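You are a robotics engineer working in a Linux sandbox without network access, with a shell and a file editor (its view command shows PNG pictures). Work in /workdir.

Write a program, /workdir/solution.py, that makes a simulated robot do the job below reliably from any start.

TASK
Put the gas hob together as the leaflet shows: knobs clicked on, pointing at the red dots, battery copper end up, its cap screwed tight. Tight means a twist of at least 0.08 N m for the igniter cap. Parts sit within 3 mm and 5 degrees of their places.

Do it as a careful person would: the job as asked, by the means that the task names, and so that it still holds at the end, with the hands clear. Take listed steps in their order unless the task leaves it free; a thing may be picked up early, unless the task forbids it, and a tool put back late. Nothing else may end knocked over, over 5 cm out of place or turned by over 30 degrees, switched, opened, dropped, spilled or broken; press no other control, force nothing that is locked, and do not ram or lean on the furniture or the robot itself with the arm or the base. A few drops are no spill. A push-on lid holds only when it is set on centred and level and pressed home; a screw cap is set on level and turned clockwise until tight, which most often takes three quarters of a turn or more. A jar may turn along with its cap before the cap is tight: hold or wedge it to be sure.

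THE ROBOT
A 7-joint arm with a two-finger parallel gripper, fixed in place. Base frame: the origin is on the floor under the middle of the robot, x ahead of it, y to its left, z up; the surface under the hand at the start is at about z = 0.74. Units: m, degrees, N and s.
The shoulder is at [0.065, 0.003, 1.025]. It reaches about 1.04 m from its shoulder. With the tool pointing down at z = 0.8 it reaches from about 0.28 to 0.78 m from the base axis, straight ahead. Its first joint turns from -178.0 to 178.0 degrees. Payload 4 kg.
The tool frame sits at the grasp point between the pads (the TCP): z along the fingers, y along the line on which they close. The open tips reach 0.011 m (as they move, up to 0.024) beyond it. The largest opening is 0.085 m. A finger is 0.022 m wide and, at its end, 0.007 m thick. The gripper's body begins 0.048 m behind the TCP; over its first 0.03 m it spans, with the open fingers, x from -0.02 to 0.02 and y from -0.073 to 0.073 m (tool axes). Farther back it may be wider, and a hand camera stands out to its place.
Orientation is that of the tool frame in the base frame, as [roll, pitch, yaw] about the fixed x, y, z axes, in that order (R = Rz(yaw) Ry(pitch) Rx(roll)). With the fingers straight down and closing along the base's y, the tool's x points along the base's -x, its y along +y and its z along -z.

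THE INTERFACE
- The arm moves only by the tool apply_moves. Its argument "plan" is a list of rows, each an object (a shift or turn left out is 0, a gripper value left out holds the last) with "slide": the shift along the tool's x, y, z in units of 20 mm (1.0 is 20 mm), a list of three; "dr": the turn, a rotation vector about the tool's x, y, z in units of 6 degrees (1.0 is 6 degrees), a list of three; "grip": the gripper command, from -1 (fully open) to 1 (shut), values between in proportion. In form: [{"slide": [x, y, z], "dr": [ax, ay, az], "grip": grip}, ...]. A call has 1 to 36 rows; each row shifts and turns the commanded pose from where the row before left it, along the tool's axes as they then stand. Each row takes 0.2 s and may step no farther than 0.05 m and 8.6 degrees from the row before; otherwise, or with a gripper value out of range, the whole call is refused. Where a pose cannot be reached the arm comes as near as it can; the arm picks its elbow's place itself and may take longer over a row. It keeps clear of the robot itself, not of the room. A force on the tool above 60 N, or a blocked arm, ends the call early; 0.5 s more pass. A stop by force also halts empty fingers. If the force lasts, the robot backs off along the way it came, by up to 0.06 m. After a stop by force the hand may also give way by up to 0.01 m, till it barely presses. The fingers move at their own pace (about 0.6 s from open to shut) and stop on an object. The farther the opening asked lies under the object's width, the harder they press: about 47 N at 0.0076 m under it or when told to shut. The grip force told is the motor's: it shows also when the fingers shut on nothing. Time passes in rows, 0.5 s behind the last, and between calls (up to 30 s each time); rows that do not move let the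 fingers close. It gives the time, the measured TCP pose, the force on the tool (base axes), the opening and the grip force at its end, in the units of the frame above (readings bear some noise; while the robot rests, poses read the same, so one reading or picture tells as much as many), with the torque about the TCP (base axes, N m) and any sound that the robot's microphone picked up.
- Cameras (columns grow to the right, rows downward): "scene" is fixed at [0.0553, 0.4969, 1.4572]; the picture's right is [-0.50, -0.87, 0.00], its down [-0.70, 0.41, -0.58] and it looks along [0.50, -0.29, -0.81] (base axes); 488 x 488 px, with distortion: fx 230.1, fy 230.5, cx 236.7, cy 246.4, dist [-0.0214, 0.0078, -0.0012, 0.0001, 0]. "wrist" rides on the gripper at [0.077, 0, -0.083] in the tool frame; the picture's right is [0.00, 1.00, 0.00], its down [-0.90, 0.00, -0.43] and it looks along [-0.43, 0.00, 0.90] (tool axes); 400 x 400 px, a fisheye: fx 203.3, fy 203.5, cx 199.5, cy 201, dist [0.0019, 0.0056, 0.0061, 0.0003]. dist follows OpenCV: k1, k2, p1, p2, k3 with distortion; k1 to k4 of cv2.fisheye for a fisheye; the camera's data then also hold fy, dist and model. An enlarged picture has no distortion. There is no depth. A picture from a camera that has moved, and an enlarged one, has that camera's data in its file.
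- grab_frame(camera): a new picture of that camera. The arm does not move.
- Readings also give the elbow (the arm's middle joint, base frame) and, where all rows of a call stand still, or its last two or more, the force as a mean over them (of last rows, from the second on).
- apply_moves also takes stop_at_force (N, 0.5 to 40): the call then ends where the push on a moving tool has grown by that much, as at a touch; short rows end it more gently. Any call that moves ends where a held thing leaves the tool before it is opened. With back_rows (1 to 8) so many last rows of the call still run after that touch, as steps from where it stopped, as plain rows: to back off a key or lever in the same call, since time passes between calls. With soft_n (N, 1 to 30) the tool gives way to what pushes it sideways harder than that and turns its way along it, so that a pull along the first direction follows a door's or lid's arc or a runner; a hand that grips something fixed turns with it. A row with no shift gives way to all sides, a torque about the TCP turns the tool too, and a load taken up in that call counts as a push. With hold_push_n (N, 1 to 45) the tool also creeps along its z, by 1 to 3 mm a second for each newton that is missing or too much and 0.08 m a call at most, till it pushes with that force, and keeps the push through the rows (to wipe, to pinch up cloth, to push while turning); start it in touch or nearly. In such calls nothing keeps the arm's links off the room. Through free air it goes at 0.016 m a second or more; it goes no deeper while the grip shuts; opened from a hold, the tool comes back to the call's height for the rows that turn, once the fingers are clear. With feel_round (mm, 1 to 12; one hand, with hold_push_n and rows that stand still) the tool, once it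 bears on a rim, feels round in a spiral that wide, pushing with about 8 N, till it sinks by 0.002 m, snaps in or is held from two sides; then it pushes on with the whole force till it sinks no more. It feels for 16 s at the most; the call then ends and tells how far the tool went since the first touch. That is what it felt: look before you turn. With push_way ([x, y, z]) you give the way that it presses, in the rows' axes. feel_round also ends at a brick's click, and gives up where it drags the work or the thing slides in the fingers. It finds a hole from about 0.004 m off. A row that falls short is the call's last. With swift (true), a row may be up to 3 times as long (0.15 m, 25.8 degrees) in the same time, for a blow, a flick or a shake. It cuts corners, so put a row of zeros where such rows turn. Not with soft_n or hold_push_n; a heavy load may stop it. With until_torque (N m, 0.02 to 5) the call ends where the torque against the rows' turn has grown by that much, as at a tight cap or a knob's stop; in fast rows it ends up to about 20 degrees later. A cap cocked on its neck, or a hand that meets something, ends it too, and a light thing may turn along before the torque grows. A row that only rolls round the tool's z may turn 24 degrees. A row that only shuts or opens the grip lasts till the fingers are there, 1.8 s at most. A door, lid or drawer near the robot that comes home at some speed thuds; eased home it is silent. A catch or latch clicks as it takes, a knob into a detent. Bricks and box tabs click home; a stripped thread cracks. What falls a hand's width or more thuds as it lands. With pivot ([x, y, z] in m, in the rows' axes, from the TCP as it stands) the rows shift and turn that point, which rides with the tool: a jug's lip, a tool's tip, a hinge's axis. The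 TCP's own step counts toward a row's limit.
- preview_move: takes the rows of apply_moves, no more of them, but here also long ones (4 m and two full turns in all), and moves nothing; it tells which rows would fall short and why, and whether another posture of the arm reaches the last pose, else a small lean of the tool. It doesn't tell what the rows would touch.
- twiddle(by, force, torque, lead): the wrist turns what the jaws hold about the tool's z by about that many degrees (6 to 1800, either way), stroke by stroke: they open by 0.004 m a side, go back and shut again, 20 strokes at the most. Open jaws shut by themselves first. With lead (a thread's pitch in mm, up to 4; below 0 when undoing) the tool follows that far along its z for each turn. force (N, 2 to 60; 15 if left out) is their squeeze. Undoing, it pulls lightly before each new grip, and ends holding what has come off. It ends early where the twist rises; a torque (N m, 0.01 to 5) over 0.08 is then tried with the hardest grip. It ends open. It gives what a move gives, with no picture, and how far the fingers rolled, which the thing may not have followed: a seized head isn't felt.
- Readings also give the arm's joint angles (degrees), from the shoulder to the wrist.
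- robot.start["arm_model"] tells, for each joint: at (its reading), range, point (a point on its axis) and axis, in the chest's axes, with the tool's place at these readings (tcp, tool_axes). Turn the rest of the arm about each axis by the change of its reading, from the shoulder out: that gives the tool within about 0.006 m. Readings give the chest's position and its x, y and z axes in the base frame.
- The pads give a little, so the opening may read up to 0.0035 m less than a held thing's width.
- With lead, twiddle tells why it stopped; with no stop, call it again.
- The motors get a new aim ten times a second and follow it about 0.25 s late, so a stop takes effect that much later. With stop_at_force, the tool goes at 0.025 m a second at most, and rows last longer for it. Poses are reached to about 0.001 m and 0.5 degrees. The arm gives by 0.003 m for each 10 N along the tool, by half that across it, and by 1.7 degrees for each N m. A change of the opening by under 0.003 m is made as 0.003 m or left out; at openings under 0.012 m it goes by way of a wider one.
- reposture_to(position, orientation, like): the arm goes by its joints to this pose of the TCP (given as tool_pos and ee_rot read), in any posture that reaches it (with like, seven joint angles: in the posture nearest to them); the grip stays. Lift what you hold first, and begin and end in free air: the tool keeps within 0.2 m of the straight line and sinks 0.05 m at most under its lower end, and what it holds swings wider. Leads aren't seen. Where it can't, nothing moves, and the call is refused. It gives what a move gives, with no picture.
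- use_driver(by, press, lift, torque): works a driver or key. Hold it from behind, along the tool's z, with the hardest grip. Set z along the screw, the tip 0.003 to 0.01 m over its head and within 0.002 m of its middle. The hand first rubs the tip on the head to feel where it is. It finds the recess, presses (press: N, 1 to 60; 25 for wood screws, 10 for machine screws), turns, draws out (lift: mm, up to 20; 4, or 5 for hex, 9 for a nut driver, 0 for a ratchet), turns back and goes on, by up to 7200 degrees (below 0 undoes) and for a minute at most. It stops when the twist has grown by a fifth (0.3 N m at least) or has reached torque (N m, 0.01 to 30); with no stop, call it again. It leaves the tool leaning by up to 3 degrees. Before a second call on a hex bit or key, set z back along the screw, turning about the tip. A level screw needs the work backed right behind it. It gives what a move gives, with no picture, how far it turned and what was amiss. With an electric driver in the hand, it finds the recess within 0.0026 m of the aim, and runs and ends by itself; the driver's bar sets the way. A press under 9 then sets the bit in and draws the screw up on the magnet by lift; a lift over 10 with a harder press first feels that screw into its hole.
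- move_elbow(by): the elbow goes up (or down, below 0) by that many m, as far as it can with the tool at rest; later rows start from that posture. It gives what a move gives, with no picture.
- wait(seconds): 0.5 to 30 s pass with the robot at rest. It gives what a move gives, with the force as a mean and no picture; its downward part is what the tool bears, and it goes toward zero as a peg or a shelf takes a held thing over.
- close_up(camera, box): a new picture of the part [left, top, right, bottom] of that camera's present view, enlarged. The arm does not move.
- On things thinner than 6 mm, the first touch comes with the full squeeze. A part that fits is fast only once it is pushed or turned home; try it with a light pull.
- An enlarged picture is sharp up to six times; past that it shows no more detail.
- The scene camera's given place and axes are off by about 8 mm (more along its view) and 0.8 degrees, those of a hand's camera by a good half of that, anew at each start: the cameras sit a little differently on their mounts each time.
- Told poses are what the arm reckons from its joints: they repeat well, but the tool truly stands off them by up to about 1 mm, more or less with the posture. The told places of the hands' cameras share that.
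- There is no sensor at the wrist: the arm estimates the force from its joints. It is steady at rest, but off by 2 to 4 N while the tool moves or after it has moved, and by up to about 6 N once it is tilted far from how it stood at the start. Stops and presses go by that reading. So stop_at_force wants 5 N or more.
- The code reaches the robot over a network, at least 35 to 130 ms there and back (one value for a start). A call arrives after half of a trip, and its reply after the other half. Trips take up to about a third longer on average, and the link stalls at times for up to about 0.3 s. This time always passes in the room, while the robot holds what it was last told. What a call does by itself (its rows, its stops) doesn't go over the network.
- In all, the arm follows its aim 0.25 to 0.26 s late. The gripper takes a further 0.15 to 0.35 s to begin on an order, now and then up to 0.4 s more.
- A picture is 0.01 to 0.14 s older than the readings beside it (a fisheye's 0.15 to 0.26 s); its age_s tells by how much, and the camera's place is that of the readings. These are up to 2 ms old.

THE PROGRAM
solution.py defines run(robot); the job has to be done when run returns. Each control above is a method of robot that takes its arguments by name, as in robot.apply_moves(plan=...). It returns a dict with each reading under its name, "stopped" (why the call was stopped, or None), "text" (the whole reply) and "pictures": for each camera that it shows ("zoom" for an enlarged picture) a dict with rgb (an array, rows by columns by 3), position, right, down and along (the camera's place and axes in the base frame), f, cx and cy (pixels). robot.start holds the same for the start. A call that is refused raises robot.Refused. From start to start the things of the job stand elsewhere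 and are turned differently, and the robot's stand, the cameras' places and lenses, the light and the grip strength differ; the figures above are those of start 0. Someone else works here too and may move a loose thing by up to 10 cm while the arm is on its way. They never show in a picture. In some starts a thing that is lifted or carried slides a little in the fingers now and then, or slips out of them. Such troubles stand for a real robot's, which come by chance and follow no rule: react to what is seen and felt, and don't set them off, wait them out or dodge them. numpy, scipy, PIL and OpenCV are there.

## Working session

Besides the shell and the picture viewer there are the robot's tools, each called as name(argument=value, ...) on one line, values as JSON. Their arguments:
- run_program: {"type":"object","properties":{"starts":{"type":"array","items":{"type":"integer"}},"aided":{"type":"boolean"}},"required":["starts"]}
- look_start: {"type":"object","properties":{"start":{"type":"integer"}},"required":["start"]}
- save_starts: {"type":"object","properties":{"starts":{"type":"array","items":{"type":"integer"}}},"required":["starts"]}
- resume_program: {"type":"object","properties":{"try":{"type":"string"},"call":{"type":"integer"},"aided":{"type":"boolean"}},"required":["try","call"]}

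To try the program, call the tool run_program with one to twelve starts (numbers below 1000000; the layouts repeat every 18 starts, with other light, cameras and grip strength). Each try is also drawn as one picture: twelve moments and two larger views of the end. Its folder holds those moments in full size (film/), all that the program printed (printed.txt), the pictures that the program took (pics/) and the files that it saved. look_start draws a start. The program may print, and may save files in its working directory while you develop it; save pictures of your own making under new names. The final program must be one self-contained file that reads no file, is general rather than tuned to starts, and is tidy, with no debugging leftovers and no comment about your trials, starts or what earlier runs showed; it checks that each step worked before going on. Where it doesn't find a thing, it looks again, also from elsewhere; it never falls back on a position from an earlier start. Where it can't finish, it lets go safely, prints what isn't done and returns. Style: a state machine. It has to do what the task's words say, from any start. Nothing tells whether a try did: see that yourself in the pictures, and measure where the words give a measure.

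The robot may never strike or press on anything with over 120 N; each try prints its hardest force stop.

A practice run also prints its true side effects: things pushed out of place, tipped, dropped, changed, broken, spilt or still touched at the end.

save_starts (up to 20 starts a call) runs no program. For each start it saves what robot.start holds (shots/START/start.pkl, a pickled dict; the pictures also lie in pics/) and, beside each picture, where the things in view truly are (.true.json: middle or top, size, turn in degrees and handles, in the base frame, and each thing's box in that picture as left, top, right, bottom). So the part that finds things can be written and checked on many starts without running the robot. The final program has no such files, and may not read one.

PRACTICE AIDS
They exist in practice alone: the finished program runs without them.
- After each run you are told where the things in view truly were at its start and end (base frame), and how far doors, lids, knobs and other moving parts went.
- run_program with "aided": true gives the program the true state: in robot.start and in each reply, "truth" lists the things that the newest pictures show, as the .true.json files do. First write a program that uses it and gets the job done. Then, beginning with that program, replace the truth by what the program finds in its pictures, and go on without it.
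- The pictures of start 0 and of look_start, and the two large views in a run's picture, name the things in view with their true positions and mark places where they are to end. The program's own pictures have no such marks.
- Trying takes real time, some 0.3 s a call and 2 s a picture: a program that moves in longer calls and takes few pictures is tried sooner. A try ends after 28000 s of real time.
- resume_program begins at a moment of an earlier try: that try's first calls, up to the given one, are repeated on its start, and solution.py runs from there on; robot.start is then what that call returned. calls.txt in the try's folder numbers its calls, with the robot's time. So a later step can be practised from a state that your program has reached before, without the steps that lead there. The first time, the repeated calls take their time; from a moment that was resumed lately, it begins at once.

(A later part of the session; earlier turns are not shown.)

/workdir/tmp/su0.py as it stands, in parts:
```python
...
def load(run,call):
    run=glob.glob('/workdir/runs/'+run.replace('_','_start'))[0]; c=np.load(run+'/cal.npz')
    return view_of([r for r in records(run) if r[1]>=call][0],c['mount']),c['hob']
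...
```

View /workdir/tmp/battery_montage.png

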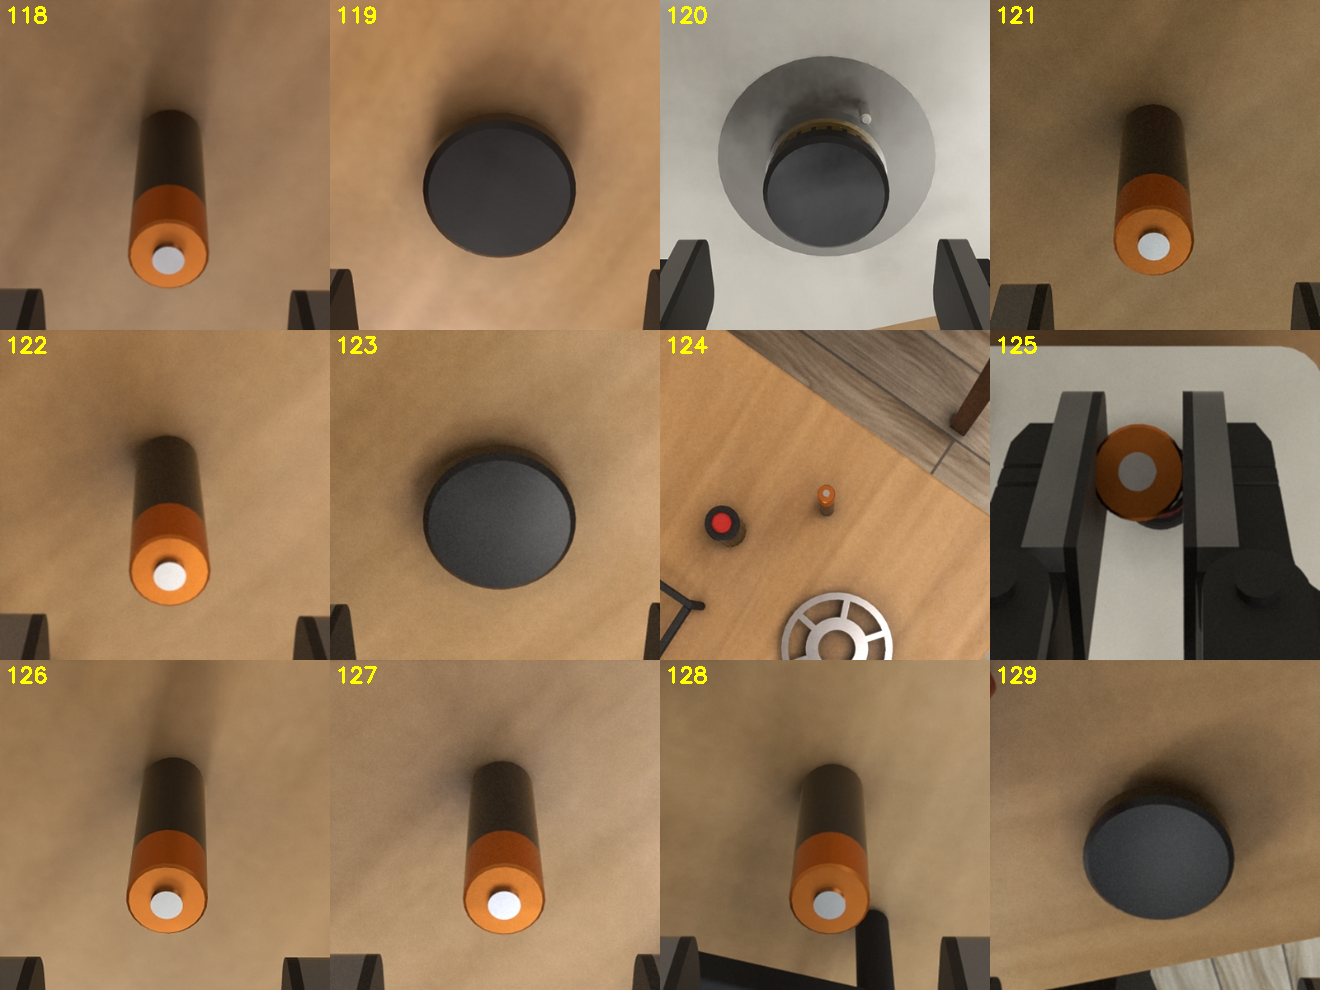

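```bash
cd /workdir; cat > tmp/mont_bat.py <<'E'
import glob,re,json,numpy as np,cv2
tiles=[]
for d in sorted(glob.glob('/workdir/runs/05[23]_start*')):
    calls=[l.split() for l in open(d+'/calls.txt')]
    first=next(i for i,c in enumerate(calls) if c[-1]=='twiddle')
    n=sum(c[-1]=='close_up' for c in calls[:first])
    pics=sorted(glob.glob(d+'/pics/*zoom*.png'))
    # going back from the cap's aim picture: the last one taken over the hob with the empty hand
    pos=[json.load(open(p[:-3]+'json'))['position'] for p in pics[:n]]
    k=n-1
    while np.linalg.norm(np.subtract(pos[k],pos[n-1])[:2])<0.08: k-=1
    while np.linalg.norm(np.subtract(pos[k],pos[n-1])[:2])>=0.08: k-=1
    print(d,n,k,len(pics))
    im=cv2.resize(cv2.imread(pics[k]),(330,330)); cv2.putText(im,d[-3:],(5,22),0,0.7,(0,255,255),2); tiles.append(im)
cv2.imwrite('/workdir/tmp/battery_montage2.png',np.vstack([np.hstack(tiles[i:i+4]) for i in range(0,12,4)]))
E
python tmp/mont_bat.py
```

```text
/workdir/runs/052_start118 58 50 87
/workdir/runs/052_start119 59 54 92
/workdir/runs/052_start120 71 63 101
/workdir/runs/052_start121 58 50 87
/workdir/runs/052_start122 58 50 95
/workdir/runs/052_start123 54 50 83
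/workdir/runs/053_start124 62 54 91
/workdir/runs/053_start125 59 51 88
/workdir/runs/053_start126 58 50 95
/workdir/runs/053_start127 62 54 91
/workdir/runs/053_start128 58 50 87
/workdir/runs/053_start129 54 50 95
```

View /workdir/tmp/battery_montage2.png

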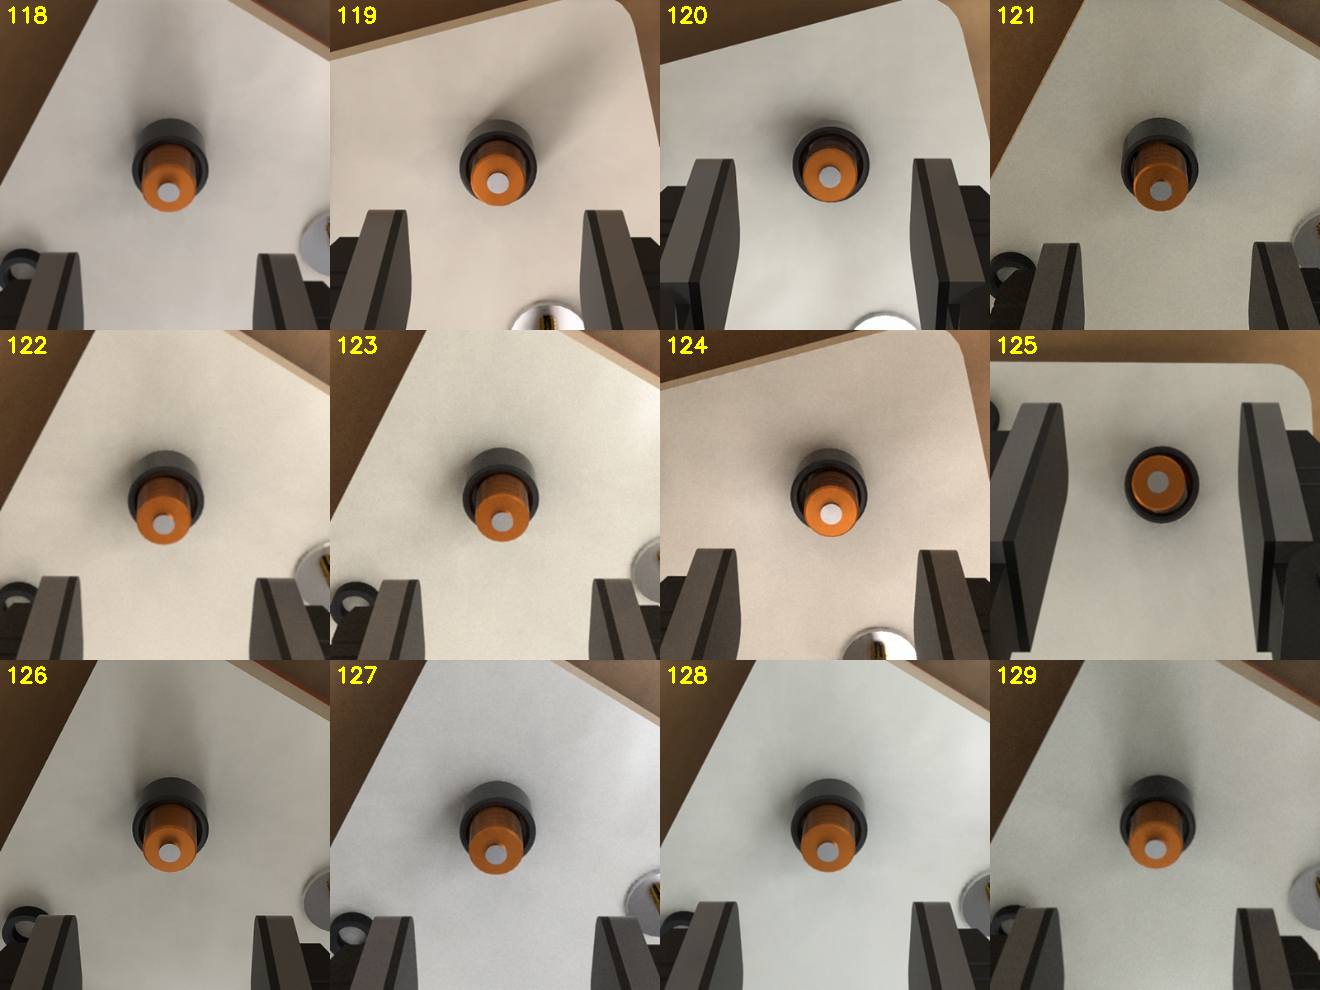

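```bash
cd /workdir; cmp solution.py runs/053_start129/solution.py && echo same; grep -n -i -E "trial|debug|earlier|todo|_LOG|Logged|aided|truth|pickle|\bstarts\b" solution.py; grep -n "^import\|^from" solution.py
```

```text
same
8:from collections import Counter, namedtuple
9:from copy import copy
10:from dataclasses import dataclass, replace
11:from enum import Enum
12:from functools import cached_property, lru_cache
13:from itertools import compress, product
15:import cv2
16:import numpy as np
17:from scipy import ndimage
18:from scipy.spatial.transform import Rotation
```

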